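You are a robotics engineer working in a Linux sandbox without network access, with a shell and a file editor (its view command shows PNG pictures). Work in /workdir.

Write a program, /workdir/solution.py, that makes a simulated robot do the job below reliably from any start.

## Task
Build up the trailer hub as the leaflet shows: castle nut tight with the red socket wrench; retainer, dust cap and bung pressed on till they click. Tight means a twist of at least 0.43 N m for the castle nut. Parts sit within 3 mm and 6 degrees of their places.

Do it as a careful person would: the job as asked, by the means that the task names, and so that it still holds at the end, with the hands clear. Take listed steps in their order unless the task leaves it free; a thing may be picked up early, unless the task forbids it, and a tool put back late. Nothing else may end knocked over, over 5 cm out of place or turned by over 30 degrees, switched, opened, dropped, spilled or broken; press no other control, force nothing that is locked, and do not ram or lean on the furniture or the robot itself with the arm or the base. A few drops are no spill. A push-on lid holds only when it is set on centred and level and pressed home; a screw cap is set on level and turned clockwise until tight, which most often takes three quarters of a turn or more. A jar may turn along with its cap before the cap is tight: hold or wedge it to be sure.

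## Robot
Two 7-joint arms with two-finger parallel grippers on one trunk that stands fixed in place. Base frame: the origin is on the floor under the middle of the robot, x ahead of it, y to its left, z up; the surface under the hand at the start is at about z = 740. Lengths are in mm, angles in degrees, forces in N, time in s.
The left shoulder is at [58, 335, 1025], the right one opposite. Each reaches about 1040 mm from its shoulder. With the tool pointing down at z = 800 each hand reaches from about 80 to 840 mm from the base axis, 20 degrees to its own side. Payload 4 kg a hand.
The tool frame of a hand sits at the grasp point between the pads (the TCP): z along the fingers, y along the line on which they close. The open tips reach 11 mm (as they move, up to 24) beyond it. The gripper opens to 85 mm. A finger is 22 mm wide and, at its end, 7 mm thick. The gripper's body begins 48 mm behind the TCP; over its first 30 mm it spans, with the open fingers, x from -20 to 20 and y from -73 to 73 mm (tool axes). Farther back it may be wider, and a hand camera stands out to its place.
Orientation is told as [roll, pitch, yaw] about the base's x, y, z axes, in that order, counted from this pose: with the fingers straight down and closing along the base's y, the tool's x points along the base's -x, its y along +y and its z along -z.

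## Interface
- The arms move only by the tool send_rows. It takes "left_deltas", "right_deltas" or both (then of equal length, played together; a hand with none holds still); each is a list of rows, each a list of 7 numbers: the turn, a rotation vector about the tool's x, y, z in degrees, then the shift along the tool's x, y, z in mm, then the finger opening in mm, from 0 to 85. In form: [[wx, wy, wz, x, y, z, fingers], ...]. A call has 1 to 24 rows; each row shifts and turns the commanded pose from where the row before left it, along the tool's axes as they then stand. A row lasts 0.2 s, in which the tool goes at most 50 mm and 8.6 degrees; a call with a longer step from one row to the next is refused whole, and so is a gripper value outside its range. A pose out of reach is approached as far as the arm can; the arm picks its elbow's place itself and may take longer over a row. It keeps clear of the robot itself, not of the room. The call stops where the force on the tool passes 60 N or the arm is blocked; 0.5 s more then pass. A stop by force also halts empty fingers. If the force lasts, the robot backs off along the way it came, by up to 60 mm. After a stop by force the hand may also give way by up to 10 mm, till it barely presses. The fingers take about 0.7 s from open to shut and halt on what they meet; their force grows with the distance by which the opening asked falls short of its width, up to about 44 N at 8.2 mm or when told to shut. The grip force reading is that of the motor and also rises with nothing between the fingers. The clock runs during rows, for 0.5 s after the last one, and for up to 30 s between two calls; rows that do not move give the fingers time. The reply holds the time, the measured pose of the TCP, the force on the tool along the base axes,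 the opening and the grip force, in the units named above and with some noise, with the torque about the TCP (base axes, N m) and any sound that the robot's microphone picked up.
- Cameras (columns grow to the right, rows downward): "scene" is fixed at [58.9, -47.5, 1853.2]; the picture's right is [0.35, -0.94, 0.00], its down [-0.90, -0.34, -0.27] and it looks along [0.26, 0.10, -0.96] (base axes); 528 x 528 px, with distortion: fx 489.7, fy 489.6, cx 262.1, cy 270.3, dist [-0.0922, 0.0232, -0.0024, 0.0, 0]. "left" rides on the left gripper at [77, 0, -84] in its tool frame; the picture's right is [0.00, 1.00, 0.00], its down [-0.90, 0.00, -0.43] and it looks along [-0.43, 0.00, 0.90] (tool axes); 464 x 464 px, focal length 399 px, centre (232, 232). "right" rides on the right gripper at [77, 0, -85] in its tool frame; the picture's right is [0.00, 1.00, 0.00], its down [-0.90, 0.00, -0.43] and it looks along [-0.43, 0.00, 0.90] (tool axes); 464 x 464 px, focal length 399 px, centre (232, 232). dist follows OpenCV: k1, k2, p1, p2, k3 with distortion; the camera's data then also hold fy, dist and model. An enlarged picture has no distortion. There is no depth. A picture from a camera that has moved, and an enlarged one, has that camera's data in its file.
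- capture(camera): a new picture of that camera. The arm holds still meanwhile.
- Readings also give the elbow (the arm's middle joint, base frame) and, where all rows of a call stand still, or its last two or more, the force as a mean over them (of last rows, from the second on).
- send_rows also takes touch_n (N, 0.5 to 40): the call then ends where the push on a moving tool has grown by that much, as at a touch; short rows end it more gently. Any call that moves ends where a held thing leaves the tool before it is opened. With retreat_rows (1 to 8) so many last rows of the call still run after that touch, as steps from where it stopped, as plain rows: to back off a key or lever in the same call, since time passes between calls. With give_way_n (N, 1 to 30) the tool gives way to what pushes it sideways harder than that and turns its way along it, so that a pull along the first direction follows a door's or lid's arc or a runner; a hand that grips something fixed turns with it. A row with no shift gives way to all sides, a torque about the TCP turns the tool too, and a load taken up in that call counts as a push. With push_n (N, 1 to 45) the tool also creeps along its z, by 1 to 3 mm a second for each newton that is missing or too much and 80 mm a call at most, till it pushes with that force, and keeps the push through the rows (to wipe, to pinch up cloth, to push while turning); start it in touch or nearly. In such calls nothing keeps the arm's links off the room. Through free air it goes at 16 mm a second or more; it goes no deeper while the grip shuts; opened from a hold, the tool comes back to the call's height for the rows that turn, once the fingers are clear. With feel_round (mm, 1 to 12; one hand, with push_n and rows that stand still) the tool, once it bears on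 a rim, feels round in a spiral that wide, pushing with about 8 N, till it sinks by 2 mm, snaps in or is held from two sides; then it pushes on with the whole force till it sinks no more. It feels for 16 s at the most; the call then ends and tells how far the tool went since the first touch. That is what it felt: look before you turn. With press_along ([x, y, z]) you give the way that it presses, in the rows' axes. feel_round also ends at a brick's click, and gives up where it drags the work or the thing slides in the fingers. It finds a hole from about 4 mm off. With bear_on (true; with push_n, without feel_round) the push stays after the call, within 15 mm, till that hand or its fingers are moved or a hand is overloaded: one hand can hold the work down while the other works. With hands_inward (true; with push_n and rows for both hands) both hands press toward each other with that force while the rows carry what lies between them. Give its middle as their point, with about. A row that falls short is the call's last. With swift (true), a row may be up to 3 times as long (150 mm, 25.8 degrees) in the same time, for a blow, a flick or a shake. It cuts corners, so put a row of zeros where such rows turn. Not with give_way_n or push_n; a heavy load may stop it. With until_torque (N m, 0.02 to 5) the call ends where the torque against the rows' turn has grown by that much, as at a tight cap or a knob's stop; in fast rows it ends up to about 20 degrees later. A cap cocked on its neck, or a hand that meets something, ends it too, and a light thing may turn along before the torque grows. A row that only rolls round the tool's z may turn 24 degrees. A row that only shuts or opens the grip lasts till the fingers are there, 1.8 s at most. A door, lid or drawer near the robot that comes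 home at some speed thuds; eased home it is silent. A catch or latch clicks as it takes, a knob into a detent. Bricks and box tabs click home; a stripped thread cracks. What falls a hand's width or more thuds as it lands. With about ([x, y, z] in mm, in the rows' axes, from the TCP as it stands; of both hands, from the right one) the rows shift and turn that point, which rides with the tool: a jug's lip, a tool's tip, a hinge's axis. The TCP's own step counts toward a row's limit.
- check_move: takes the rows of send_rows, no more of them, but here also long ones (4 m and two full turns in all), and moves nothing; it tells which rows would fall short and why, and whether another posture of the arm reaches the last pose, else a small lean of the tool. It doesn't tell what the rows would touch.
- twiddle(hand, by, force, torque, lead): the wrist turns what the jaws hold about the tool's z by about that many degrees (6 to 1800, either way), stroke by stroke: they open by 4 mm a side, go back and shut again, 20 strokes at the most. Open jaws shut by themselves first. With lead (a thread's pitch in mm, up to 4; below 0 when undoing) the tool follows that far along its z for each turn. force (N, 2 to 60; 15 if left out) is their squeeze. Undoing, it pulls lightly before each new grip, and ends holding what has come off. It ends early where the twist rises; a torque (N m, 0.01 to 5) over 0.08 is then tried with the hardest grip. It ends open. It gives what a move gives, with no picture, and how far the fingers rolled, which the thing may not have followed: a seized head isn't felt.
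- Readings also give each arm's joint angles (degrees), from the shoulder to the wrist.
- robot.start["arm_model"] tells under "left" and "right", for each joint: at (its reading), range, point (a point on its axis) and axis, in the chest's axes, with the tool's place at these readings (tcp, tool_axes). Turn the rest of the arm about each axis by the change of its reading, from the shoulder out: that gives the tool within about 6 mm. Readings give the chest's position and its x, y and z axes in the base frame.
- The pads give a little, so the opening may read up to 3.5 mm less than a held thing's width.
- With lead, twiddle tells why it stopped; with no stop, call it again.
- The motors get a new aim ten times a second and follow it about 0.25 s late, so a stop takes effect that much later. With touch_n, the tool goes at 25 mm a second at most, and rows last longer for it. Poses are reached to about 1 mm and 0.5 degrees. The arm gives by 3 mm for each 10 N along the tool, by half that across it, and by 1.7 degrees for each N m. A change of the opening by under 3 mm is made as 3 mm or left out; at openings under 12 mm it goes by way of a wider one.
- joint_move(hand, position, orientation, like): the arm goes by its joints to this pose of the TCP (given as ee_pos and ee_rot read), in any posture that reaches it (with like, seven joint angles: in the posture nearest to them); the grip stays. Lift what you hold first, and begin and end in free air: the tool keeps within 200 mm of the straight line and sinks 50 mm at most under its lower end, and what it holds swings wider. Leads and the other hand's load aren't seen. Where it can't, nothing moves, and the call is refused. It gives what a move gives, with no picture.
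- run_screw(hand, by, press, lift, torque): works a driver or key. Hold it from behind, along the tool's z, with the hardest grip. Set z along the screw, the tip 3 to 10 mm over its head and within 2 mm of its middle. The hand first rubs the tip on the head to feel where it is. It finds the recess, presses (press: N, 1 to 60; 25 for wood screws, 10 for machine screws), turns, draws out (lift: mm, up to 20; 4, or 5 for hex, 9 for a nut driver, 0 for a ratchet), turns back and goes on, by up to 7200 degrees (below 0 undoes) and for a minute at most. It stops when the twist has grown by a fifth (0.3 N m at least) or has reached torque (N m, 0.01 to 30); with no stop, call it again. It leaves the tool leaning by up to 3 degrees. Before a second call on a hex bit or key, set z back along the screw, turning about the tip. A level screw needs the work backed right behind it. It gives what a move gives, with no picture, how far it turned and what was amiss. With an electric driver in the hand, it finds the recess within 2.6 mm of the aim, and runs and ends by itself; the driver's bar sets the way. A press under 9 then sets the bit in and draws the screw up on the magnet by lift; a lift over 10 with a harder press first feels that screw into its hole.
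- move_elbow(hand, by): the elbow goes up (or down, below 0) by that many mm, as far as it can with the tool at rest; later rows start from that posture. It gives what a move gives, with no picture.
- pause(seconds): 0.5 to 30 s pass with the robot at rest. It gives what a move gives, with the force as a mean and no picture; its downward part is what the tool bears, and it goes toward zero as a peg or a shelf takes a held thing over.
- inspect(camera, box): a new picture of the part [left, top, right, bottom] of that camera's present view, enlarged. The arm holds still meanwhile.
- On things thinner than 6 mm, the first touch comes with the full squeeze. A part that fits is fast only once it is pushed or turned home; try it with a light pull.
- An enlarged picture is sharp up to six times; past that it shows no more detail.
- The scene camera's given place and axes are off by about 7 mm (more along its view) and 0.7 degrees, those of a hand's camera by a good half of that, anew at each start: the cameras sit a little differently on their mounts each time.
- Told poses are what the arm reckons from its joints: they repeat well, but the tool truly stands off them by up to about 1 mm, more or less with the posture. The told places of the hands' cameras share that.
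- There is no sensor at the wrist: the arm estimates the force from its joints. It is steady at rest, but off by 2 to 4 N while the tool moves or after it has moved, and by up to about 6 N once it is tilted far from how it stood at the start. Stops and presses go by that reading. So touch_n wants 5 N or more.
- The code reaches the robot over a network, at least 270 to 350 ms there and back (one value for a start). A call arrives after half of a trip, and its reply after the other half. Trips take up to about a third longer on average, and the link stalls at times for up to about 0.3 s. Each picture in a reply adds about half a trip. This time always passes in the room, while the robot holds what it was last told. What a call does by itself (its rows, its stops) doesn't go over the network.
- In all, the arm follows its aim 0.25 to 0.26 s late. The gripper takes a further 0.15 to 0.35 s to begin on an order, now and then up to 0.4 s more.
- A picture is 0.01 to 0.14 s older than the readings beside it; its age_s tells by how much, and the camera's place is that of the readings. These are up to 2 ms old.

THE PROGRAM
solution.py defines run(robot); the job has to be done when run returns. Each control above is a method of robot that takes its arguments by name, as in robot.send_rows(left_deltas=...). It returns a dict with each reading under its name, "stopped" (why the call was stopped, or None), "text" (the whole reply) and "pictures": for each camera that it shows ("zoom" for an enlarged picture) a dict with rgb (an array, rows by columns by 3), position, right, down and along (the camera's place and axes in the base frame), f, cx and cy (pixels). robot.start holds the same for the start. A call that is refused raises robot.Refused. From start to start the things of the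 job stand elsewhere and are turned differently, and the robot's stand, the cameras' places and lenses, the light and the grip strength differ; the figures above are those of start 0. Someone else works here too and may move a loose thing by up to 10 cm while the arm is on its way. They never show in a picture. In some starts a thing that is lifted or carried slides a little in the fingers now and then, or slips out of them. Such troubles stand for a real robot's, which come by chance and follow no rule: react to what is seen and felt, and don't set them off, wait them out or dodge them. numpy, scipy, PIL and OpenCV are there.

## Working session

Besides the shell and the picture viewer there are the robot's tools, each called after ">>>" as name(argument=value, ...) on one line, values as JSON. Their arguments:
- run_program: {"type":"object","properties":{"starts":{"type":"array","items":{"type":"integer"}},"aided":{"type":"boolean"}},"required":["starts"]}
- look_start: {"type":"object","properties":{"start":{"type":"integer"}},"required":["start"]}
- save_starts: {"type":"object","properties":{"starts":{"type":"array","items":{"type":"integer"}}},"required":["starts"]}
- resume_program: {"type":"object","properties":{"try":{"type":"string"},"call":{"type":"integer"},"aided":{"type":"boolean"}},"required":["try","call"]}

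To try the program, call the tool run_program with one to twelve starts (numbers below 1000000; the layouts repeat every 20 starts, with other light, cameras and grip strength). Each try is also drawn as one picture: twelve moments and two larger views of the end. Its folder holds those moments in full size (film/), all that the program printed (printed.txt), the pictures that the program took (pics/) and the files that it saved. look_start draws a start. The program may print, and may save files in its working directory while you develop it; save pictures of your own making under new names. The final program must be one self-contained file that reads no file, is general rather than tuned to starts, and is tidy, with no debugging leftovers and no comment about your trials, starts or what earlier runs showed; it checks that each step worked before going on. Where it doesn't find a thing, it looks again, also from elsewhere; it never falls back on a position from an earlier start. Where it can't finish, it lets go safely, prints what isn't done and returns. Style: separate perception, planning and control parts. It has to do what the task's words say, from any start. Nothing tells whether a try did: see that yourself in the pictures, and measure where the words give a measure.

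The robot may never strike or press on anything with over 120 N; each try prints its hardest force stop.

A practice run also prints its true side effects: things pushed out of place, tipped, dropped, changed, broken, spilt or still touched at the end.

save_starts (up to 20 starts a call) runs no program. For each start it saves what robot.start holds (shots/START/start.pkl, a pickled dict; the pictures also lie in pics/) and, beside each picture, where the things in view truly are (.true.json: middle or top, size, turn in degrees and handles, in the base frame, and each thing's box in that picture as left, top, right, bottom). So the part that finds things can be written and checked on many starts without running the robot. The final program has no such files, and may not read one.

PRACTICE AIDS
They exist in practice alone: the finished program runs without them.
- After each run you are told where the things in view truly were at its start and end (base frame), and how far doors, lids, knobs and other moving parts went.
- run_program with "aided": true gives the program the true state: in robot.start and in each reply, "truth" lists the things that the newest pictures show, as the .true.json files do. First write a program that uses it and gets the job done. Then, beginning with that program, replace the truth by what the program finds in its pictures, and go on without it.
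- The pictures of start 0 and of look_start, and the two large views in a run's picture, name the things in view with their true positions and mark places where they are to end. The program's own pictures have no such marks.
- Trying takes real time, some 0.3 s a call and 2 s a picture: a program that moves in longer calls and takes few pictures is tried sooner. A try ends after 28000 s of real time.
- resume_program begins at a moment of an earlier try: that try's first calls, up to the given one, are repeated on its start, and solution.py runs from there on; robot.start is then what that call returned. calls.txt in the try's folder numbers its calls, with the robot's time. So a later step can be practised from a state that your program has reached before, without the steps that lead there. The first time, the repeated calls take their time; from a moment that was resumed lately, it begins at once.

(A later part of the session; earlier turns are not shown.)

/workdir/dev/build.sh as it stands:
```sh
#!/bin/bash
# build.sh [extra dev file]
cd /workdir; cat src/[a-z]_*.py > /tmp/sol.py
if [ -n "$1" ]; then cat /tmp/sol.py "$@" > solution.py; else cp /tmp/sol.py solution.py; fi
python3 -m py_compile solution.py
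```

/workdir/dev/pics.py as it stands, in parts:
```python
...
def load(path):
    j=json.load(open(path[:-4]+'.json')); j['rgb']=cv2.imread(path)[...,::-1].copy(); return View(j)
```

>>> run_program(starts=[1012,1013,1014,1015,1016,1017,1018,1019,1020,1021,1022,1027], aided=false)

```text
start 1012: the program ran to its end; ended at 1293 s after 634 calls; force stops 0; side effects: none; picture: runs/049_start1012/film.png
truly, at the start (base frame, mm): grease seal middle [516.0, 313.0, 744.0], turned 94.0 degrees; large bearing middle [345.0, 93.0, 747.0], turned -172.0 degrees; hub casting middle [538.0, 497.0, 775.0], turned 84.0 degrees; small bearing middle [319.0, 322.0, 747.0], turned -125.0 degrees; spindle washer middle [370.0, 10.0, 760.0], turned -90.0 degrees; castle nut middle [470.0, -136.0, 747.0], turned -129.0 degrees; nut retainer middle [442.0, -47.0, 746.0], turned 40.0 degrees; dust cap middle [583.0, 48.0, 759.0], turned 121.0 degrees; rubber bung middle [529.0, -57.0, 747.0], turned -55.0 degrees; red socket wrench middle [503.0, -239.0, 779.0], turned -90.0 degrees
truly, at the end (base frame, mm): hub casting middle [480.0, 150.0, 825.0], turned 82.0 degrees; spindle washer middle [480.0, 150.0, 857.0], turned -130.0 degrees; nut retainer middle [480.0, 150.0, 871.0], turned 112.0 degrees; dust cap middle [480.0, 150.0, 875.0], turned 4.0 degrees; rubber bung middle [480.0, 150.0, 896.0], turned -33.0 degrees; red socket wrench middle [503.0, -240.0, 779.0], turned -91.0 degrees
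The hub is built up.

start 1013: the program ran to its end; ended at 1177 s after 534 calls; force stops 0; side effects: none; picture: runs/049_start1013/film.png
truly, at the start (base frame, mm): grease seal middle [354.0, -20.0, 744.0], turned -143.0 degrees; hub casting middle [572.0, 277.0, 775.0], turned 147.0 degrees; small bearing middle [502.0, 145.0, 747.0], turned -29.0 degrees; spindle washer middle [420.0, -140.0, 760.0], turned -90.0 degrees; castle nut middle [677.0, -171.0, 747.0], turned -158.0 degrees; nut retainer middle [661.0, -233.0, 746.0], turned 21.0 degrees; dust cap middle [662.0, 20.0, 759.0], turned -164.0 degrees; rubber bung middle [554.0, -122.0, 747.0], turned -49.0 degrees; red socket wrench middle [488.0, -362.0, 779.0], turned -89.0 degrees
truly, at the end (base frame, mm): hub casting middle [530.0, 0.0, 825.0], turned 177.0 degrees; spindle washer middle [530.0, 0.0, 857.0], turned -97.0 degrees; dust cap middle [530.0, 0.0, 875.0], turned -159.0 degrees; rubber bung middle [530.0, 0.0, 896.0], turned 83.0 degrees; red socket wrench middle [488.0, -363.0, 779.0], turned -90.0 degrees
The hub is built up.

start 1014: the program ran to its end; ended at 1149 s after 557 calls; force stops 0; side effects: none; picture: runs/049_start1014/film.png
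truly, at the start (base frame, mm): grease seal middle [338.0, 186.0, 744.0], turned 111.0 degrees; large bearing middle [389.0, 264.0, 747.0], turned -82.0 degrees; hub casting middle [522.0, 335.0, 775.0], turned -10.0 degrees; small bearing middle [375.0, 504.0, 747.0], turned -94.0 degrees; spindle washer middle [370.0, -40.0, 760.0], turned -90.0 degrees; castle nut middle [565.0, 56.0, 747.0], turned 16.0 degrees; nut retainer middle [523.0, -29.0, 746.0], turned 0.0 degrees; dust cap middle [343.0, 79.0, 759.0], turned -4.0 degrees; rubber bung middle [519.0, -83.0, 747.0], turned -55.0 degrees; red socket wrench middle [482.0, -251.0, 779.0], turned -65.0 degrees; trailer hub leaflet middle [741.0, 211.0, 873.0], turned -81.0 degrees
truly, at the end (base frame, mm): hub casting middle [480.0, 100.0, 825.0], turned -1.0 degrees; small bearing middle [480.0, 100.0, 848.0], turned -158.0 degrees; spindle washer middle [479.0, 100.0, 857.0], turned -111.0 degrees; castle nut middle [480.0, 100.0, 866.0], turned 126.0 degrees; nut retainer middle [480.0, 100.0, 871.0], turned -18.0 degrees; dust cap middle [480.0, 100.0, 875.0], turned -115.0 degrees; rubber bung middle [480.0, 100.0, 897.0], turned -37.0 degrees
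The hub is built up.

start 1015: the program ran to its end; ended at 1240 s after 586 calls; force stops 0; side effects: none; picture: runs/049_start1015/film.png
truly, at the start (base frame, mm): grease seal middle [416.0, 154.0, 744.0], turned 1.0 degrees; large bearing middle [385.0, 282.0, 747.0], turned -136.0 degrees; hub casting middle [590.0, 240.0, 775.0], turned 95.0 degrees; small bearing middle [353.0, 476.0, 747.0], turned -23.0 degrees; spindle washer middle [370.0, -90.0, 760.0], turned -90.0 degrees; castle nut middle [365.0, -233.0, 747.0], turned 46.0 degrees; nut retainer middle [505.0, -117.0, 746.0], turned -70.0 degrees; dust cap middle [366.0, -390.0, 759.0], turned 178.0 degrees; rubber bung middle [547.0, -259.0, 747.0], turned 128.0 degrees
truly, at the end (base frame, mm): hub casting middle [480.0, 50.0, 825.0], turned 88.0 degrees; spindle washer middle [480.0, 50.0, 857.0], turned -119.0 degrees; castle nut middle [480.0, 50.0, 866.0], turned -165.0 degrees; nut retainer middle [480.0, 50.0, 871.0], turned -63.0 degrees; dust cap middle [480.0, 50.0, 875.0], turned -129.0 degrees; rubber bung middle [480.0, 50.0, 896.0], turned 161.0 degrees
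The hub is built up.

start 1016: the program ran to its end; ended at 1372 s after 634 calls; force stops 0; side effects: none; picture: runs/049_start1016/film.png
truly, at the start (base frame, mm): grease seal middle [461.0, 157.0, 744.0], turned 108.0 degrees; large bearing middle [262.0, 162.0, 747.0], turned -128.0 degrees; hub casting middle [492.0, 336.0, 775.0], turned -25.0 degrees; small bearing middle [263.0, 368.0, 747.0], turned -81.0 degrees; spindle washer middle [320.0, -140.0, 760.0], turned -90.0 degrees; castle nut middle [281.0, -14.0, 747.0], turned -105.0 degrees; nut retainer middle [316.0, -261.0, 746.0], turned 87.0 degrees; dust cap middle [437.0, -168.0, 759.0], turned -93.0 degrees; rubber bung middle [530.0, -109.0, 747.0], turned 42.0 degrees; red socket wrench middle [478.0, -280.0, 779.0], turned -80.0 degrees; trailer hub leaflet middle [737.0, -18.0, 873.0], turned -104.0 degrees
truly, at the end (base frame, mm): hub casting middle [430.0, 0.0, 825.0], turned -2.0 degrees; small bearing middle [430.0, 0.0, 848.0], turned -137.0 degrees; spindle washer middle [430.0, 0.0, 857.0], turned -104.0 degrees; castle nut middle [430.0, 0.0, 866.0], turned 105.0 degrees; dust cap middle [430.0, 0.0, 875.0], turned -15.0 degrees; rubber bung middle [430.0, 0.0, 896.0], turned 148.0 degrees; red socket wrench middle [478.0, -282.0, 779.0], turned -80.0 degrees
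The hub is built up.

start 1017: the program ran to its end; ended at 1333 s after 599 calls; force stops 0; side effects: none; picture: runs/049_start1017/film.png
truly, at the start (base frame, mm): grease seal middle [318.0, 100.0, 744.0], turned -26.0 degrees; large bearing middle [323.0, 188.0, 747.0], turned 45.0 degrees; hub casting middle [439.0, 455.0, 775.0], turned 152.0 degrees; small bearing middle [580.0, 125.0, 747.0], turned 93.0 degrees; spindle washer middle [370.0, -140.0, 760.0], turned -90.0 degrees; castle nut middle [303.0, -258.0, 747.0], turned -131.0 degrees; nut retainer middle [468.0, -177.0, 746.0], turned -20.0 degrees; dust cap middle [488.0, 138.0, 759.0], turned 115.0 degrees; rubber bung middle [572.0, -132.0, 747.0], turned -128.0 degrees; red socket wrench middle [557.0, -301.0, 779.0], turned -109.0 degrees
truly, at the end (base frame, mm): hub casting middle [480.0, 0.0, 825.0], turned 86.0 degrees; small bearing middle [480.0, 0.0, 848.0], turned 86.0 degrees; spindle washer middle [479.0, 0.0, 857.0], turned -102.0 degrees; castle nut middle [480.0, 0.0, 866.0], turned 20.0 degrees; nut retainer middle [480.0, 0.0, 871.0], turned -8.0 degrees; dust cap middle [480.0, 0.0, 875.0], turned 21.0 degrees; rubber bung middle [480.0, 0.0, 896.0], turned -121.0 degrees; red socket wrench middle [557.0, -302.0, 779.0], turned -110.0 degrees
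The hub is built up.

start 1018: the program ran to its end; ended at 1405 s after 657 calls; force stops 0; side effects: none; picture: runs/049_start1018/film.png
truly, at the start (base frame, mm): grease seal middle [299.0, 479.0, 744.0], turned -147.0 degrees; large bearing middle [494.0, 236.0, 747.0], turned -153.0 degrees; hub casting middle [486.0, 393.0, 775.0], turned -80.0 degrees; small bearing middle [283.0, 103.0, 747.0], turned 3.0 degrees; spindle washer middle [320.0, -40.0, 760.0], turned -90.0 degrees; castle nut middle [519.0, -125.0, 747.0], turned 104.0 degrees; nut retainer middle [314.0, -116.0, 746.0], turned 91.0 degrees; dust cap middle [277.0, 31.0, 759.0], turned 81.0 degrees; rubber bung middle [502.0, -3.0, 747.0], turned 123.0 degrees; red socket wrench middle [456.0, -157.0, 779.0], turned -81.0 degrees; trailer hub leaflet middle [749.0, -22.0, 873.0], turned -83.0 degrees
truly, at the end (base frame, mm): hub casting middle [430.0, 100.0, 825.0], turned -94.0 degrees; nut retainer middle [430.0, 100.0, 871.0], turned 56.0 degrees; dust cap middle [430.0, 100.0, 875.0], turned 10.0 degrees; rubber bung middle [430.0, 100.0, 897.0], turned -124.0 degrees
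The hub is built up.

start 1019: the program ran to its end; ended at 1216 s after 590 calls; force stops 0; side effects: none; picture: runs/049_start1019/film.png
truly, at the start (base frame, mm): grease seal middle [370.0, 252.0, 744.0], turned -58.0 degrees; large bearing middle [483.0, 431.0, 747.0], turned 23.0 degrees; hub casting middle [525.0, 299.0, 775.0], turned -104.0 degrees; small bearing middle [395.0, 360.0, 747.0], turned 115.0 degrees; spindle washer middle [320.0, -40.0, 760.0], turned -90.0 degrees; castle nut middle [288.0, 82.0, 747.0], turned -133.0 degrees; nut retainer middle [465.0, -197.0, 746.0], turned 157.0 degrees; dust cap middle [265.0, -196.0, 759.0], turned -159.0 degrees; rubber bung middle [414.0, -106.0, 747.0], turned 84.0 degrees; red socket wrench middle [562.0, -159.0, 779.0], turned -90.0 degrees; trailer hub leaflet middle [725.0, 41.0, 873.0], turned -88.0 degrees
truly, at the end (base frame, mm): hub casting middle [430.0, 100.0, 825.0], turned -86.0 degrees; dust cap middle [430.0, 100.0, 875.0], turned -122.0 degrees; rubber bung middle [430.0, 100.0, 896.0], turned 102.0 degrees
The hub is built up.

start 1020: the program ran to its end; ended at 1150 s after 566 calls; force stops 0; side effects: none; picture: runs/049_start1020/film.png
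truly, at the start (base frame, mm): grease seal middle [603.0, 178.0, 744.0], turned 43.0 degrees; large bearing middle [652.0, 421.0, 747.0], turned 26.0 degrees; hub casting middle [384.0, 294.0, 775.0], turned -169.0 degrees; small bearing middle [600.0, 302.0, 747.0], turned -155.0 degrees; spindle washer middle [370.0, 10.0, 760.0], turned -90.0 degrees; castle nut middle [279.0, 25.0, 747.0], turned 102.0 degrees; nut retainer middle [296.0, -225.0, 746.0], turned 55.0 degrees; dust cap middle [341.0, 103.0, 759.0], turned -121.0 degrees; rubber bung middle [514.0, 10.0, 747.0], turned -176.0 degrees; red socket wrench middle [552.0, -115.0, 779.0], turned -115.0 degrees; trailer hub leaflet middle [779.0, 132.0, 873.0], turned -83.0 degrees
truly, at the end (base frame, mm): hub casting middle [480.0, 150.0, 825.0], turned 176.0 degrees; castle nut middle [480.0, 150.0, 866.0], turned 7.0 degrees; dust cap middle [480.0, 150.0, 875.0], turned -140.0 degrees; rubber bung middle [480.0, 150.0, 897.0], turned -84.0 degrees
The hub is built up.

start 1021: the program ran to its end; ended at 1161 s after 576 calls; force stops 0; side effects: none; picture: runs/049_start1021/film.png
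truly, at the start (base frame, mm): grease seal middle [427.0, 334.0, 744.0], turned 51.0 degrees; large bearing middle [388.0, 157.0, 747.0], turned 66.0 degrees; hub casting middle [513.0, 179.0, 775.0], turned -5.0 degrees; small bearing middle [632.0, 407.0, 747.0], turned -15.0 degrees; spindle washer middle [470.0, -90.0, 760.0], turned -90.0 degrees; castle nut middle [719.0, 1.0, 747.0], turned 129.0 degrees; nut retainer middle [448.0, -8.0, 746.0], turned 52.0 degrees; dust cap middle [584.0, -230.0, 759.0], turned 29.0 degrees; rubber bung middle [516.0, -372.0, 747.0], turned 126.0 degrees; red socket wrench middle [694.0, -319.0, 779.0], turned -114.0 degrees
truly, at the end (base frame, mm): hub casting middle [580.0, 50.0, 825.0], turned 94.0 degrees; small bearing middle [580.0, 49.0, 850.0], turned -48.0 degrees; spindle washer middle [580.0, 50.0, 859.0], turned -68.0 degrees; castle nut middle [663.0, -6.0, 752.0], turned -180.0 degrees; nut retainer middle [448.0, -8.0, 746.0], turned 52.0 degrees; dust cap middle [584.0, -230.0, 759.0], turned 29.0 degrees; rubber bung middle [516.0, -372.0, 747.0], turned 126.0 degrees; red socket wrench middle [694.0, -319.0, 779.0], turned -114.0 degrees
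Stopped: the castle nut can't be grasped. Not done: fit the castle nut; tighten the castle nut and put the wrench back; fit the nut retainer; fit the dust cap; fit the rubber bung.

start 1022: the program ran to its end; ended at 1129 s after 539 calls; force stops 0; side effects: none; picture: runs/049_start1022/film.png
truly, at the start (base frame, mm): grease seal middle [420.0, 236.0, 744.0], turned -170.0 degrees; large bearing middle [283.0, 174.0, 747.0], turned 13.0 degrees; hub casting middle [425.0, 386.0, 775.0], turned -27.0 degrees; small bearing middle [291.0, 406.0, 747.0], turned 40.0 degrees; spindle washer middle [320.0, -90.0, 760.0], turned -90.0 degrees; castle nut middle [402.0, -62.0, 747.0], turned 33.0 degrees; nut retainer middle [269.0, -192.0, 746.0], turned -75.0 degrees; dust cap middle [303.0, -290.0, 759.0], turned 9.0 degrees; rubber bung middle [481.0, -131.0, 747.0], turned -53.0 degrees; red socket wrench middle [495.0, -286.0, 779.0], turned -102.0 degrees
truly, at the end (base frame, mm): hub casting middle [430.0, 50.0, 825.0], turned -2.0 degrees; nut retainer middle [430.0, 50.0, 871.0], turned -45.0 degrees; dust cap middle [430.0, 50.0, 875.0], turned 43.0 degrees; rubber bung middle [430.0, 50.0, 897.0], turned -32.0 degrees; red socket wrench middle [494.0, -288.0, 779.0], turned -102.0 degrees
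The hub is built up.

start 1027: the program ran to its end; ended at 1125 s after 517 calls; force stops 0; side effects: none; picture: runs/049_start1027/film.png
truly, at the start (base frame, mm): grease seal middle [332.0, -4.0, 744.0], turned -108.0 degrees; large bearing middle [403.0, 82.0, 747.0], turned -60.0 degrees; hub casting middle [538.0, 218.0, 775.0], turned 77.0 degrees; small bearing middle [404.0, 272.0, 747.0], turned 67.0 degrees; spindle washer middle [370.0, -190.0, 760.0], turned -90.0 degrees; castle nut middle [620.0, -114.0, 747.0], turned 34.0 degrees; nut retainer middle [436.0, -322.0, 746.0], turned -72.0 degrees; dust cap middle [374.0, -427.0, 759.0], turned 113.0 degrees; rubber bung middle [307.0, -105.0, 747.0], turned 136.0 degrees; red socket wrench middle [531.0, -262.0, 779.0], turned -124.0 degrees; trailer hub leaflet middle [773.0, -162.0, 873.0], turned -86.0 degrees
truly, at the end (base frame, mm): hub casting middle [480.0, -50.0, 825.0], turned 86.0 degrees; spindle washer middle [480.0, -50.0, 857.0], turned -134.0 degrees; dust cap middle [480.0, -50.0, 875.0], turned 163.0 degrees; rubber bung middle [480.0, -50.0, 897.0], turned 117.0 degrees; red socket wrench middle [531.0, -263.0, 779.0], turned -125.0 degrees
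The hub is built up.
```

View /workdir/runs/049_start1021/film.png

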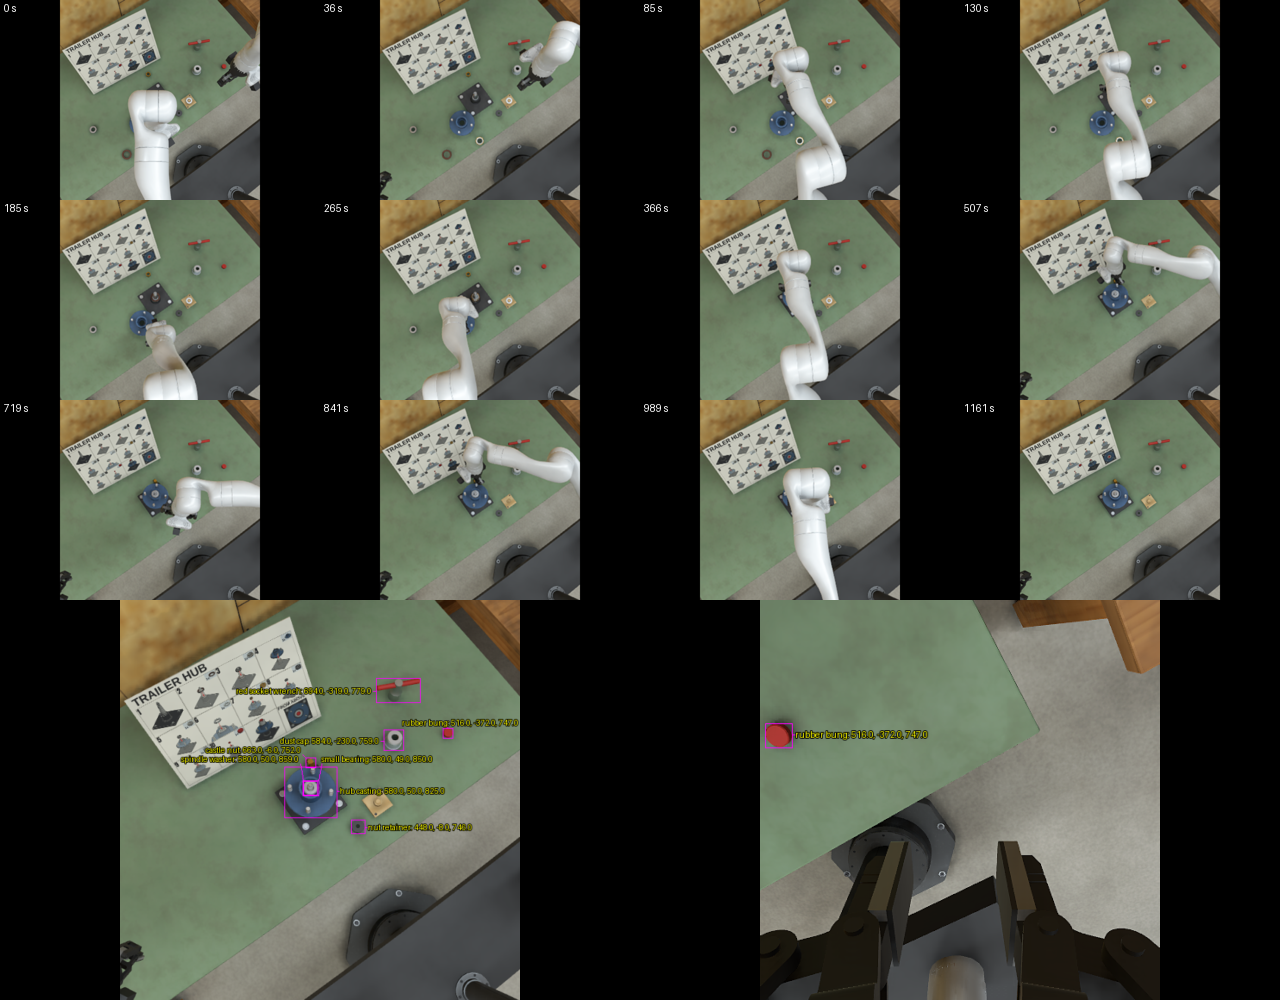

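```bash
cd /workdir/runs/049_start1021; ls; wc -l calls.txt; ls pics | grep png | tr '\n' ' '; sed -n 215,330p calls.txt | cut -c1-220
```

```text
calls.txt
film
film.png
pics
printed.txt
solution.py
576 calls.txt
000_left.png 000_right.png 000_scene.png 008_left.png 011_left.png 013_left.png 016_left.png 020_right.png 022_right.png 024_right.png 027_right.png 030_right.png 031_zoom.png 035_right.png 036_zoom.png 039_right.png 040_zoom.png 046_left.png 047_zoom.png 051_left.png 052_zoom.png 055_left.png 056_zoom.png 058_left.png 063_zoom.png 072_zoom.png 085_zoom.png 109_zoom.png 113_left.png 117_zoom.png 136_zoom.png 142_zoom.png 167_zoom.png 170_left.png 174_zoom.png 187_left.png 200_zoom.png 216_zoom.png 220_left.png 223_zoom.png 234_zoom.png 242_zoom.png 265_zoom.png 268_left.png 272_zoom.png 283_zoom.png 295_zoom.png 311_zoom.png 315_right.png 318_zoom.png 331_right.png 332_zoom.png 336_zoom.png 346_right.png 347_zoom.png 351_zoom.png 362_right.png 363_zoom.png 368_zoom.png 375_left.png 376_zoom.png 382_zoom.png 395_left.png 396_zoom.png 401_zoom.png 407_right.png 408_zoom.png 413_right.png 414_zoom.png 420_right.png 421_zoom.png 423_right.png 424_zoom.png 426_right.png 427_zoom.png 428_zoom.png 432_right.png 437_left.png 439_left.png 440_zoom.png 441_zoom.png 444_left.png 448_left.png 450_left.png 452_left.png 453_zoom.png 455_left.png 458_right.png 460_right.png 462_right.png 463_zoom.png 465_right.png 467_right.png 468_zoom.png 474_zoom.png 483_right.png 484_zoom.png 487_zoom.png 498_right.png 499_zoom.png 502_zoom.png 516_right.png 517_zoom.png 521_zoom.png 532_left.png 533_zoom.png 539_zoom.png 550_left.png 551_zoom.png 555_left.png 556_zoom.png 563_left.png 564_zoom.png 566_left.png 568_left.png 569_zoom.png 570_zoom.png 573_left.png 578_right.png 579_zoom.png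 581_right.png 582_zoom.png 583_zoom.png 587_right.png 590_right.png 592_right.png 594_right.png 595_zoom.png 597_right.png 600_left.png 602_left.png 604_left.png 605_zoom.png 607_left.png 609_left.png 610_zoom.png 615_zoom.png 621_right.png 622_zoom.png 627_zoom.png 215 379.7 s send_rows
216 380.7 s send_rows
217 381.8 s send_rows
218 382.8 s send_rows
219 383.8 s send_rows
220 384.8 s send_rows
221 385.8 s send_rows
222 386.8 s send_rows
223 387.9 s send_rows
224 389.7 s send_rows
225 390.9 s send_rows
226 391.9 s send_rows
227 393.5 s send_rows
228 393.8 s inspect
229 395.5 s send_rows
230 397.3 s send_rows
231 397.6 s capture
232 399.8 s send_rows
233 407.1 s send_rows
234 407.4 s inspect
235 408.6 s send_rows
236 409.6 s send_rows
237 410.6 s send_rows
238 411.6 s send_rows
239 412.7 s send_rows
240 413.7 s send_rows
241 415.5 s send_rows
242 417.1 s send_rows
243 419.1 s send_rows
244 422.1 s send_rows
245 422.4 s inspect
246 423.8 s send_rows
247 424.8 s send_rows
248 425.8 s send_rows
249 426.8 s send_rows
250 427.8 s send_rows
251 428.8 s send_rows
252 431.7 s send_rows
253 433.1 s send_rows
254 434.6 s send_rows
255 436.1 s send_rows
256 436.4 s inspect
257 438.2 s send_rows
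258 439.2 s send_rows
259 440.2 s send_rows
260 441.2 s send_rows
261 442.3 s send_rows
262 443.3 s send_rows
263 444.3 s send_rows
264 447.4 s send_rows
265 448.4 s send_rows
266 449.4 s send_rows
267 450.6 s send_rows
268 452.0 s send_rows
269 453.0 s send_rows
270 454.8 s send_rows
271 455.1 s inspect
272 456.8 s send_rows
273 460.2 s send_rows
274 464.2 s send_rows
275 464.6 s capture
276 466.9 s send_rows
277 474.4 s send_rows
278 474.8 s inspect
279 476.0 s send_rows
280 477.0 s send_rows
281 478.1 s send_rows
282 479.1 s send_rows
283 481.1 s send_rows
284 483.0 s send_rows
285 485.0 s send_rows
286 487.7 s send_rows
287 489.3 s send_rows
288 491.2 s send_rows
289 494.2 s send_rows
290 494.5 s capture
291 495.1 s inspect
292 499.8 s send_rows
293 507.0 s send_rows
294 507.3 s inspect
295 508.6 s send_rows
296 509.6 s send_rows
297 510.6 s send_rows
298 511.6 s send_rows
299 512.6 s send_rows
300 514.1 s send_rows
301 517.1 s send_rows
302 518.8 s send_rows
303 521.3 s send_rows
304 521.6 s capture
305 522.1 s inspect
306 529.6 s send_rows
307 536.8 s send_rows
308 537.1 s inspect
309 538.4 s send_rows
310 539.4 s send_rows
311 540.4 s send_rows
312 541.4 s send_rows
313 542.9 s send_rows
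314 546.0 s send_rows
315 547.8 s send_rows
316 549.2 s send_rows
317 553.4 s joint_move
318 556.8 s send_rows
319 557.1 s capture
320 557.7 s inspect
321 564.5 s send_rows
322 568.5 s send_rows
323 575.7 s send_rows
324 576.0 s inspect
325 577.3 s send_rows
326 578.3 s send_rows
327 579.8 s send_rows
328 582.8 s send_rows
329 584.5 s send_rows
330 587.2 s send_rows
```

```bash
cd /workdir/dev; cat > /tmp/mont.py <<'EOF'
import sys,os,cv2,numpy as np,json
d='/workdir/runs/%s/pics/'%sys.argv[1]; a,b=int(sys.argv[2]),int(sys.argv[3]); S=int(sys.argv[4]) if len(sys.argv)>4 else 300; C=int(sys.argv[5]) if len(sys.argv)>5 else 6
fs=[f for f in sorted(os.listdir(d),key=lambda f:int(f.split('_')[0])) if f.endswith('png') and a<=int(f.split('_')[0])<=b]
ims=[]
for f in fs:
    im=cv2.resize(cv2.imread(d+f),(S,S),interpolation=cv2.INTER_AREA); j=json.load(open(d+f[:-4]+'.json'))
    cv2.putText(im,f[:-4]+' %d %d %d'%tuple(j['position']),(3,14),0,0.45,(0,255,255),1); ims.append(im)
ims+= [ims[0]*0]*(-len(ims)%C)
cv2.imwrite('/tmp/h1.png',np.vstack([np.hstack(ims[i:i+C]) for i in range(0,len(ims),C)]))
EOF
python3 /tmp/mont.py 049_start1021 311 430
```

```text
(no output)
```

View /tmp/h1.png

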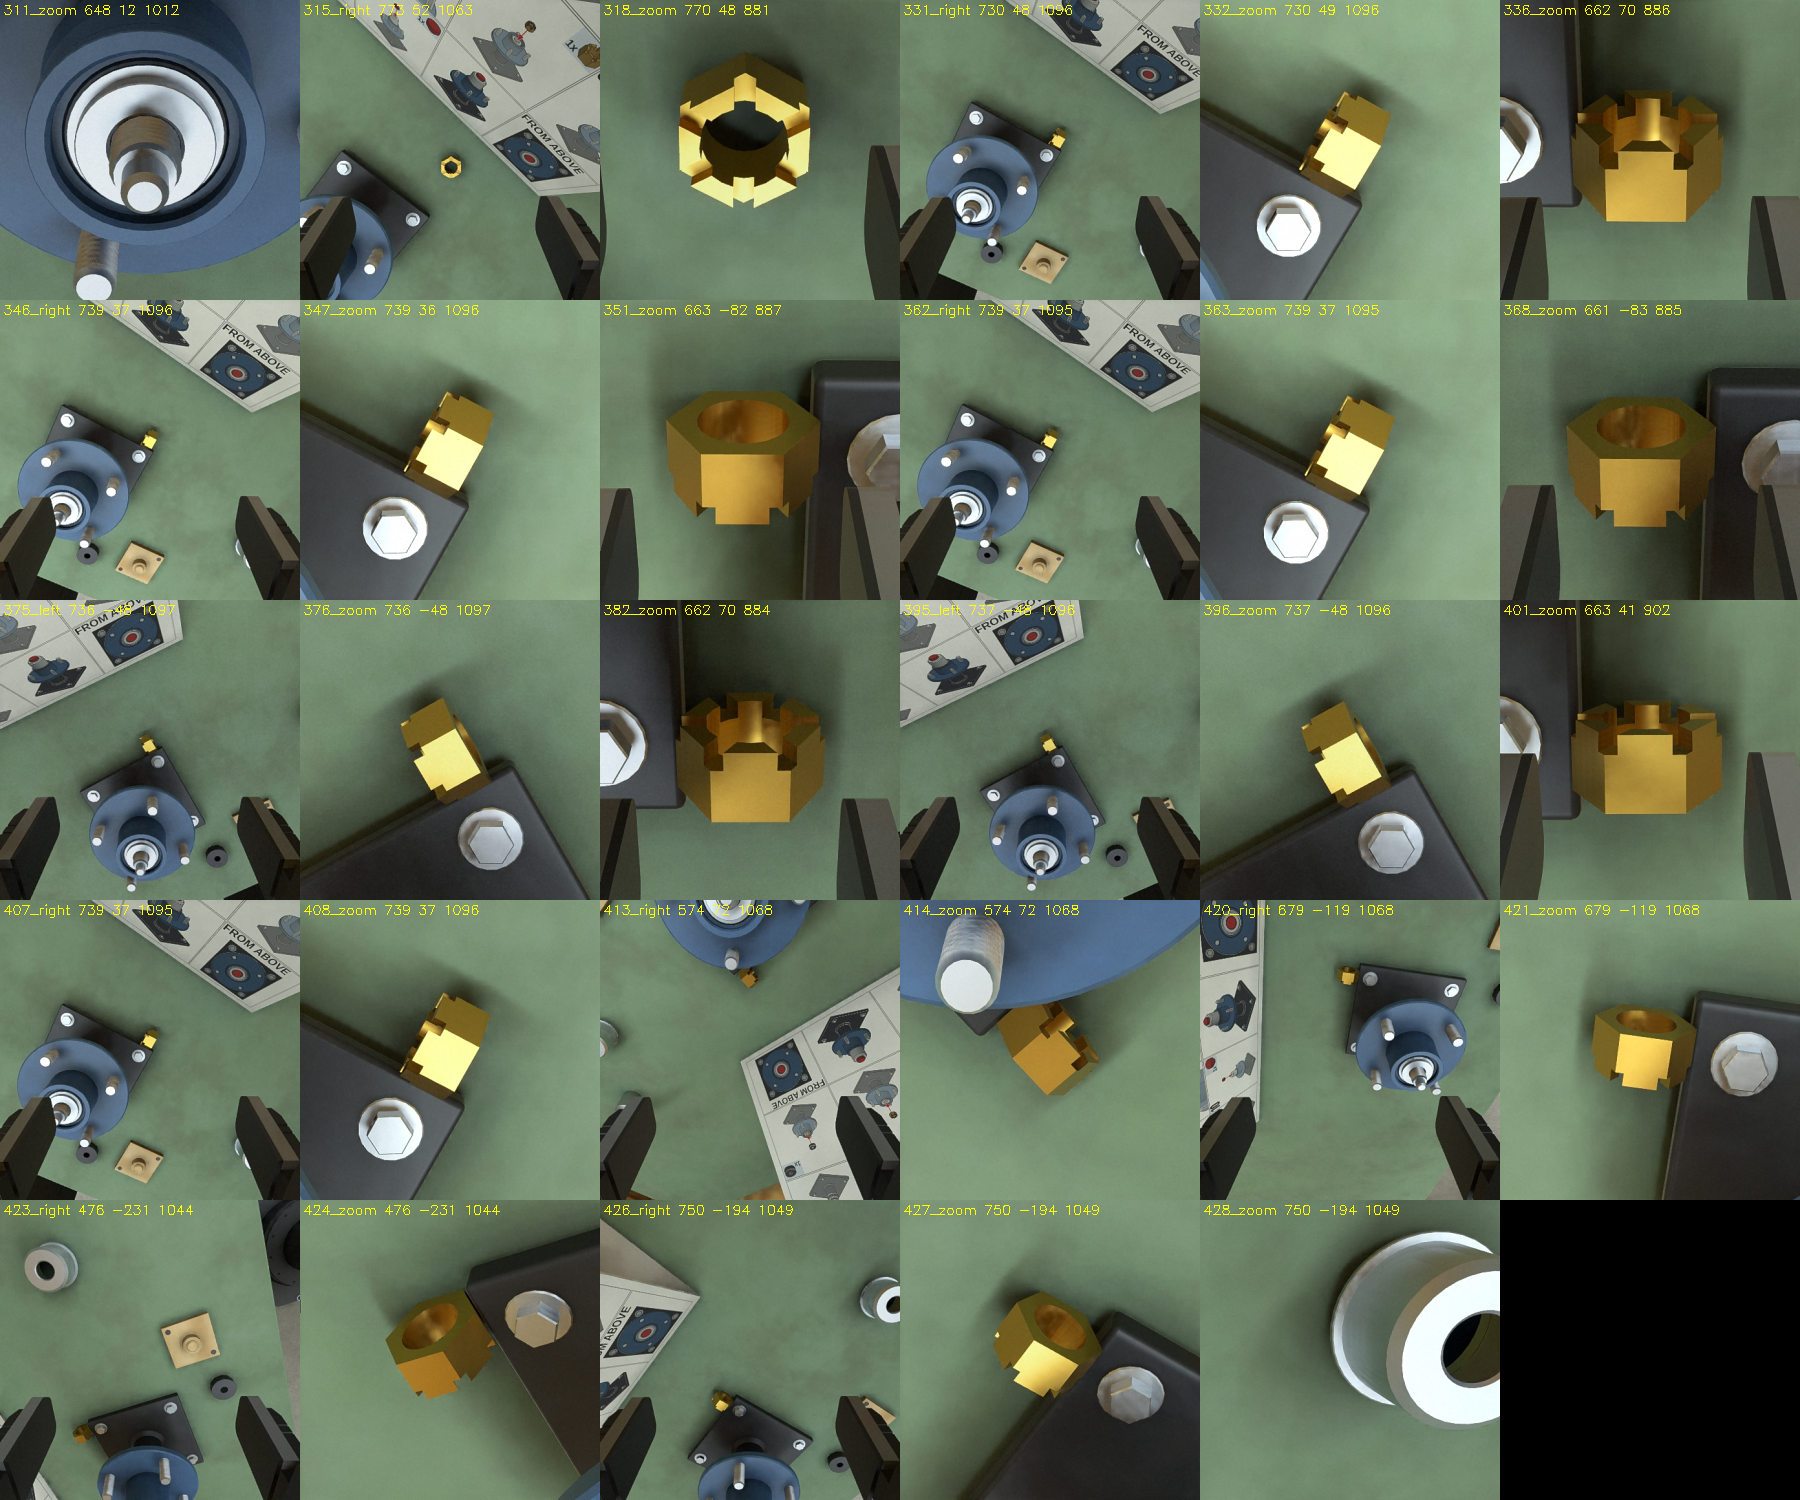

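```bash
cd /workdir/dev; cat x7.py; cat x4.py; cat x6.py | head -70; cat res.py res2.py
```

```text
# things tucked under the flange
def tuck(job, kind, rng):
    arm, sc = job.arm, job.scene
    ob = sc.obstacles(kind, but=sc.hub)
    for _ in range(40):
        az, r = rng.uniform(-180, 180), rng.uniform(23 + kind.radius + 4, 66)
        th = Thing(kind, at_height(job.axis + heading(az) * r, 750))
        bolts = cylinders_of(sc.spindle); bolts = bolts[np.abs(bolts[:, 2] - 758) < 1]
        if (np.linalg.norm(bolts[:, :2] - th.pos[:2], axis=1) < kind.radius + 11).any(): continue
        ch = [c for c in fetching_choices(arm.reach, th, sc.hub, ob) if c[2][2].lean[1] > 40 and c[0] > -15]
        if ch: break
    else: return None
    outside, inside, grasp = max(ch, key=lambda c: c[0])[2]
    held = job.hold.carried_by(grasp); shift = at_height(th.pos, 753) - at_height(held.middle, held.lowest)
    grasp = grasp.shifted(shift); inside = grasp.shifted(8 * UP + 10 * unit(at_height(-grasp.rot[:, 2], 0))); outside = inside.shifted((outside.pos - inside.pos) * (1, 1, 0) + 10 * unit(at_height(-grasp.rot[:, 2], 0)))
    job.carry_to(outside.shifted(15 * UP).leaned(20)); arm.move(outside.shifted(15 * UP), turn_step=4.0); arm.feel_to(outside, 10.0, 10.0)
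    arm.feel_to(inside) or arm.feel_to(grasp)
    at = arm.pose; place = job.let_go()
    dbg('TUCK', kind.name, 'r', round(apart(place, job.axis)), 'az', round(az), at.pos - grasp.pos)
    arm.move(at.shifted(-12 * at.rot[:, 2]), step=3.0); arm.move(outside, step=5.0); arm.rise(step=15.0)
    return at_height(job.axis + heading(az + rng.uniform(-60, 60)) * 100, 880)
_hunt = Job.hunt
def hunt(job, *a):
    if CLOCK[0] > 1250: raise Trouble('time')
    return _hunt(job, *a)
Job.hunt = hunt
def main(robot):
    seed = int(abs(robot.start['left_ee_pos'][0]) * 10) + int(robot.start['pictures']['left']['rgb'].sum())
    rng = np.random.default_rng(seed)
    job = Job(robot); job.prepare()
    for k in PARTS[:3]: job.fit(k)
    kinds = [SMALL_BEARING, WASHER, NUT, RETAINER, CAP, BUNG]; rng.shuffle(kinds); kinds.remove(CAP); kinds.insert(0, RETAINER) if seed % 2 else 0
    for kind in kinds:
        if CLOCK[0] > 900: break
        t0 = CLOCK[0]; dbg('== tuck', kind.name)
        try:
            job.take(kind); place = tuck(job, kind, rng)
            if place is None: job.put_back(); continue
            job.scene.fallen[kind] = place; checkpoint(job, 'tucked_' + kind.name.replace(' ', '_'))
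            job.take(kind); job.put_back(); print(kind.name, 'ok', round(CLOCK[0] - t0))
        except Slipped:
            print(kind.name, 'slip'); job.scene.fallen[kind] = job.let_go()
        except Trouble as e: print(e); break
    job.stand_down(robot.Refused)
# whole job, with drops at random rows of the carries
RNG = None; CHANCE = 0.5; DROPS = {}; PLAN = [None]
_carry = Job.carry_to; _follow = Arm.follow
def carry_to(job, pose):
    k = job.hold.kind
    PLAN[0] = job if RNG.random() < CHANCE * 0.5 ** DROPS.get(k, 0) and apart(pose.pos, job.arm.pose.pos) > 30 else None
    try: _carry(job, pose)
    finally: PLAN[0] = None
def follow(arm, way, step=45.0, turn_step=8.0, **options):
    job = PLAN[0]
    if job is None: return _follow(arm, way, step, turn_step, **options)
    PLAN[0] = None; kind = job.hold.kind; DROPS[kind] = DROPS.get(kind, 0) + 1
    poses = in_steps([arm.aim, *way], step, turn_step)
    rows = [(*turn_of(a.rot.T @ b.rot), *((b.pos - a.pos) @ a.rot)) for a, b in zip(poses, poses[1:])]
    n = int(np.clip(len(rows) * RNG.random() ** 0.7, 0, len(rows) - 1)); lead = max(n - 2, 0)
    rows = [[*map(float, r), float(arm.asked_opening if i < lead else min(85, kind.width + 8))] for i, r in enumerate(rows[:n + 3])]
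    for i in range(0, len(rows), 24):
        r = arm.robot.send_rows(**{arm.side + '_deltas': rows[i:i + 24]}); arm.read(r)
        if r.get('stopped'): break
    arm.aim = arm.pose
    t = job.hold.carried_by(poses[n]); dbg('DROP', kind.name, 'r', round(apart(t.pos, job.axis)), 'h', round(t.lowest - 740))
    raise Slipped()
Job.carry_to = carry_to; Arm.follow = follow
_main = main
def main(robot):
    global RNG
    seed = int(abs(robot.start['left_ee_pos'][0]) * 10) + int(robot.start['pictures']['left']['rgb'].sum())
    RNG = np.random.default_rng(seed)
    if FLIP and seed % 2:
        pb = Job.put_back
        def put_back(job):
            h = job.homes[WRENCH]
            if not hasattr(job, 'flipped'): job.flipped = 1; job.homes[WRENCH] = h.moved(rotation=180 * UP); print('FLIPPED')
            pb(job)
        Job.put_back = put_back
    _main(robot)
FLIP = False
# wrench or hub dropped again and again
def main(robot):
    global RNG, CHANCE
    seed = int(abs(robot.start['left_ee_pos'][0]) * 10) + int(robot.start['pictures']['left']['rgb'].sum())
    RNG = np.random.default_rng(seed)
    job = Job(robot); job.prepare()
    kind = HUB if seed % 3 == 0 else WRENCH
    try:
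        while CLOCK[0] < 750:
            dbg('== take')
            try:
                job.take(kind)
                DROPS.clear(); CHANCE = 1
                pose = carrying_pose(job.hold, at_height(job.axis + heading(RNG.uniform(0, 360)) * (130 if kind is HUB else 0), 905), job.arm.reach.pose(job.axis, RNG.uniform(40, 320)).yaw)
                job.carry_to(pose)
                CHANCE = 0
            except Slipped:
                CHANCE = 0
                job.scene.fallen[kind] = job.let_go()
        job.take(kind); job.put_back(); print('done')
    except Trouble as e: print(e)
    job.stand_down(robot.Refused)
# res.py RUN [label [experiment.py]]: list checkpoints, or build a resuming solution.py
import sys, glob, pickle, base64, subprocess
d = glob.glob('/workdir/runs/%s*' % sys.argv[1])[0]; ck = pickle.load(open(d + '/ck.pkl', 'rb'))
if len(sys.argv) < 3:
    print([(k, pickle.loads(v)['call'], round(pickle.loads(v)['t'])) for k, v in ck.items()]); sys.exit()
v = ck[sys.argv[2]]
open('/tmp/blob.py', 'w').write('BLOB = %r\ndef main(robot): exp(restore(robot, BLOB))\n' % base64.b64encode(v))
subprocess.run(['/workdir/dev/build.sh', 'dev/dbg.py', '/tmp/blob.py', sys.argv[3] if len(sys.argv) > 3 else 'dev/x1.py'])
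print(d, 'call', pickle.loads(v)['call'], 't', pickle.loads(v)['t'])
# res2.py RUN TIME X Y: resume after a fall at that time, from the last checkpoint before it
import sys, glob, pickle, base64, subprocess, re
d = glob.glob('/workdir/runs/%s' % sys.argv[1])[0]; ck = pickle.load(open(d + '/ck.pkl', 'rb')); T = float(sys.argv[2])
k, v = [(k, v) for k, v in ck.items() if pickle.loads(v)['t'] <= T and k.startswith(('lower', 'put_back'))][-1]
open('/tmp/blob.py', 'w').write('''BLOB = %r
def main(robot):
    job = restore(robot, BLOB); kind = job.hold.kind
    job.hold = None
    for a in job.arms: a.carrying = False; a.__dict__.setdefault('failures', [])
    job.scene.fallen[kind] = vec(%s, %s, 760)
    if kind is WRENCH: job.tighten_nut()
    else: job.put_on(kind)
    print('done')
''' % (base64.b64encode(v), sys.argv[3], sys.argv[4]))
subprocess.run(['/workdir/dev/build.sh', 'dev/dbg.py', '/tmp/blob.py'])
print(d, k, [l[:90] for l in open(d + '/calls.txt') if (m := re.search(r'([\d.]+) s', l)) and T <= float(m[1]) < T + 3])
```

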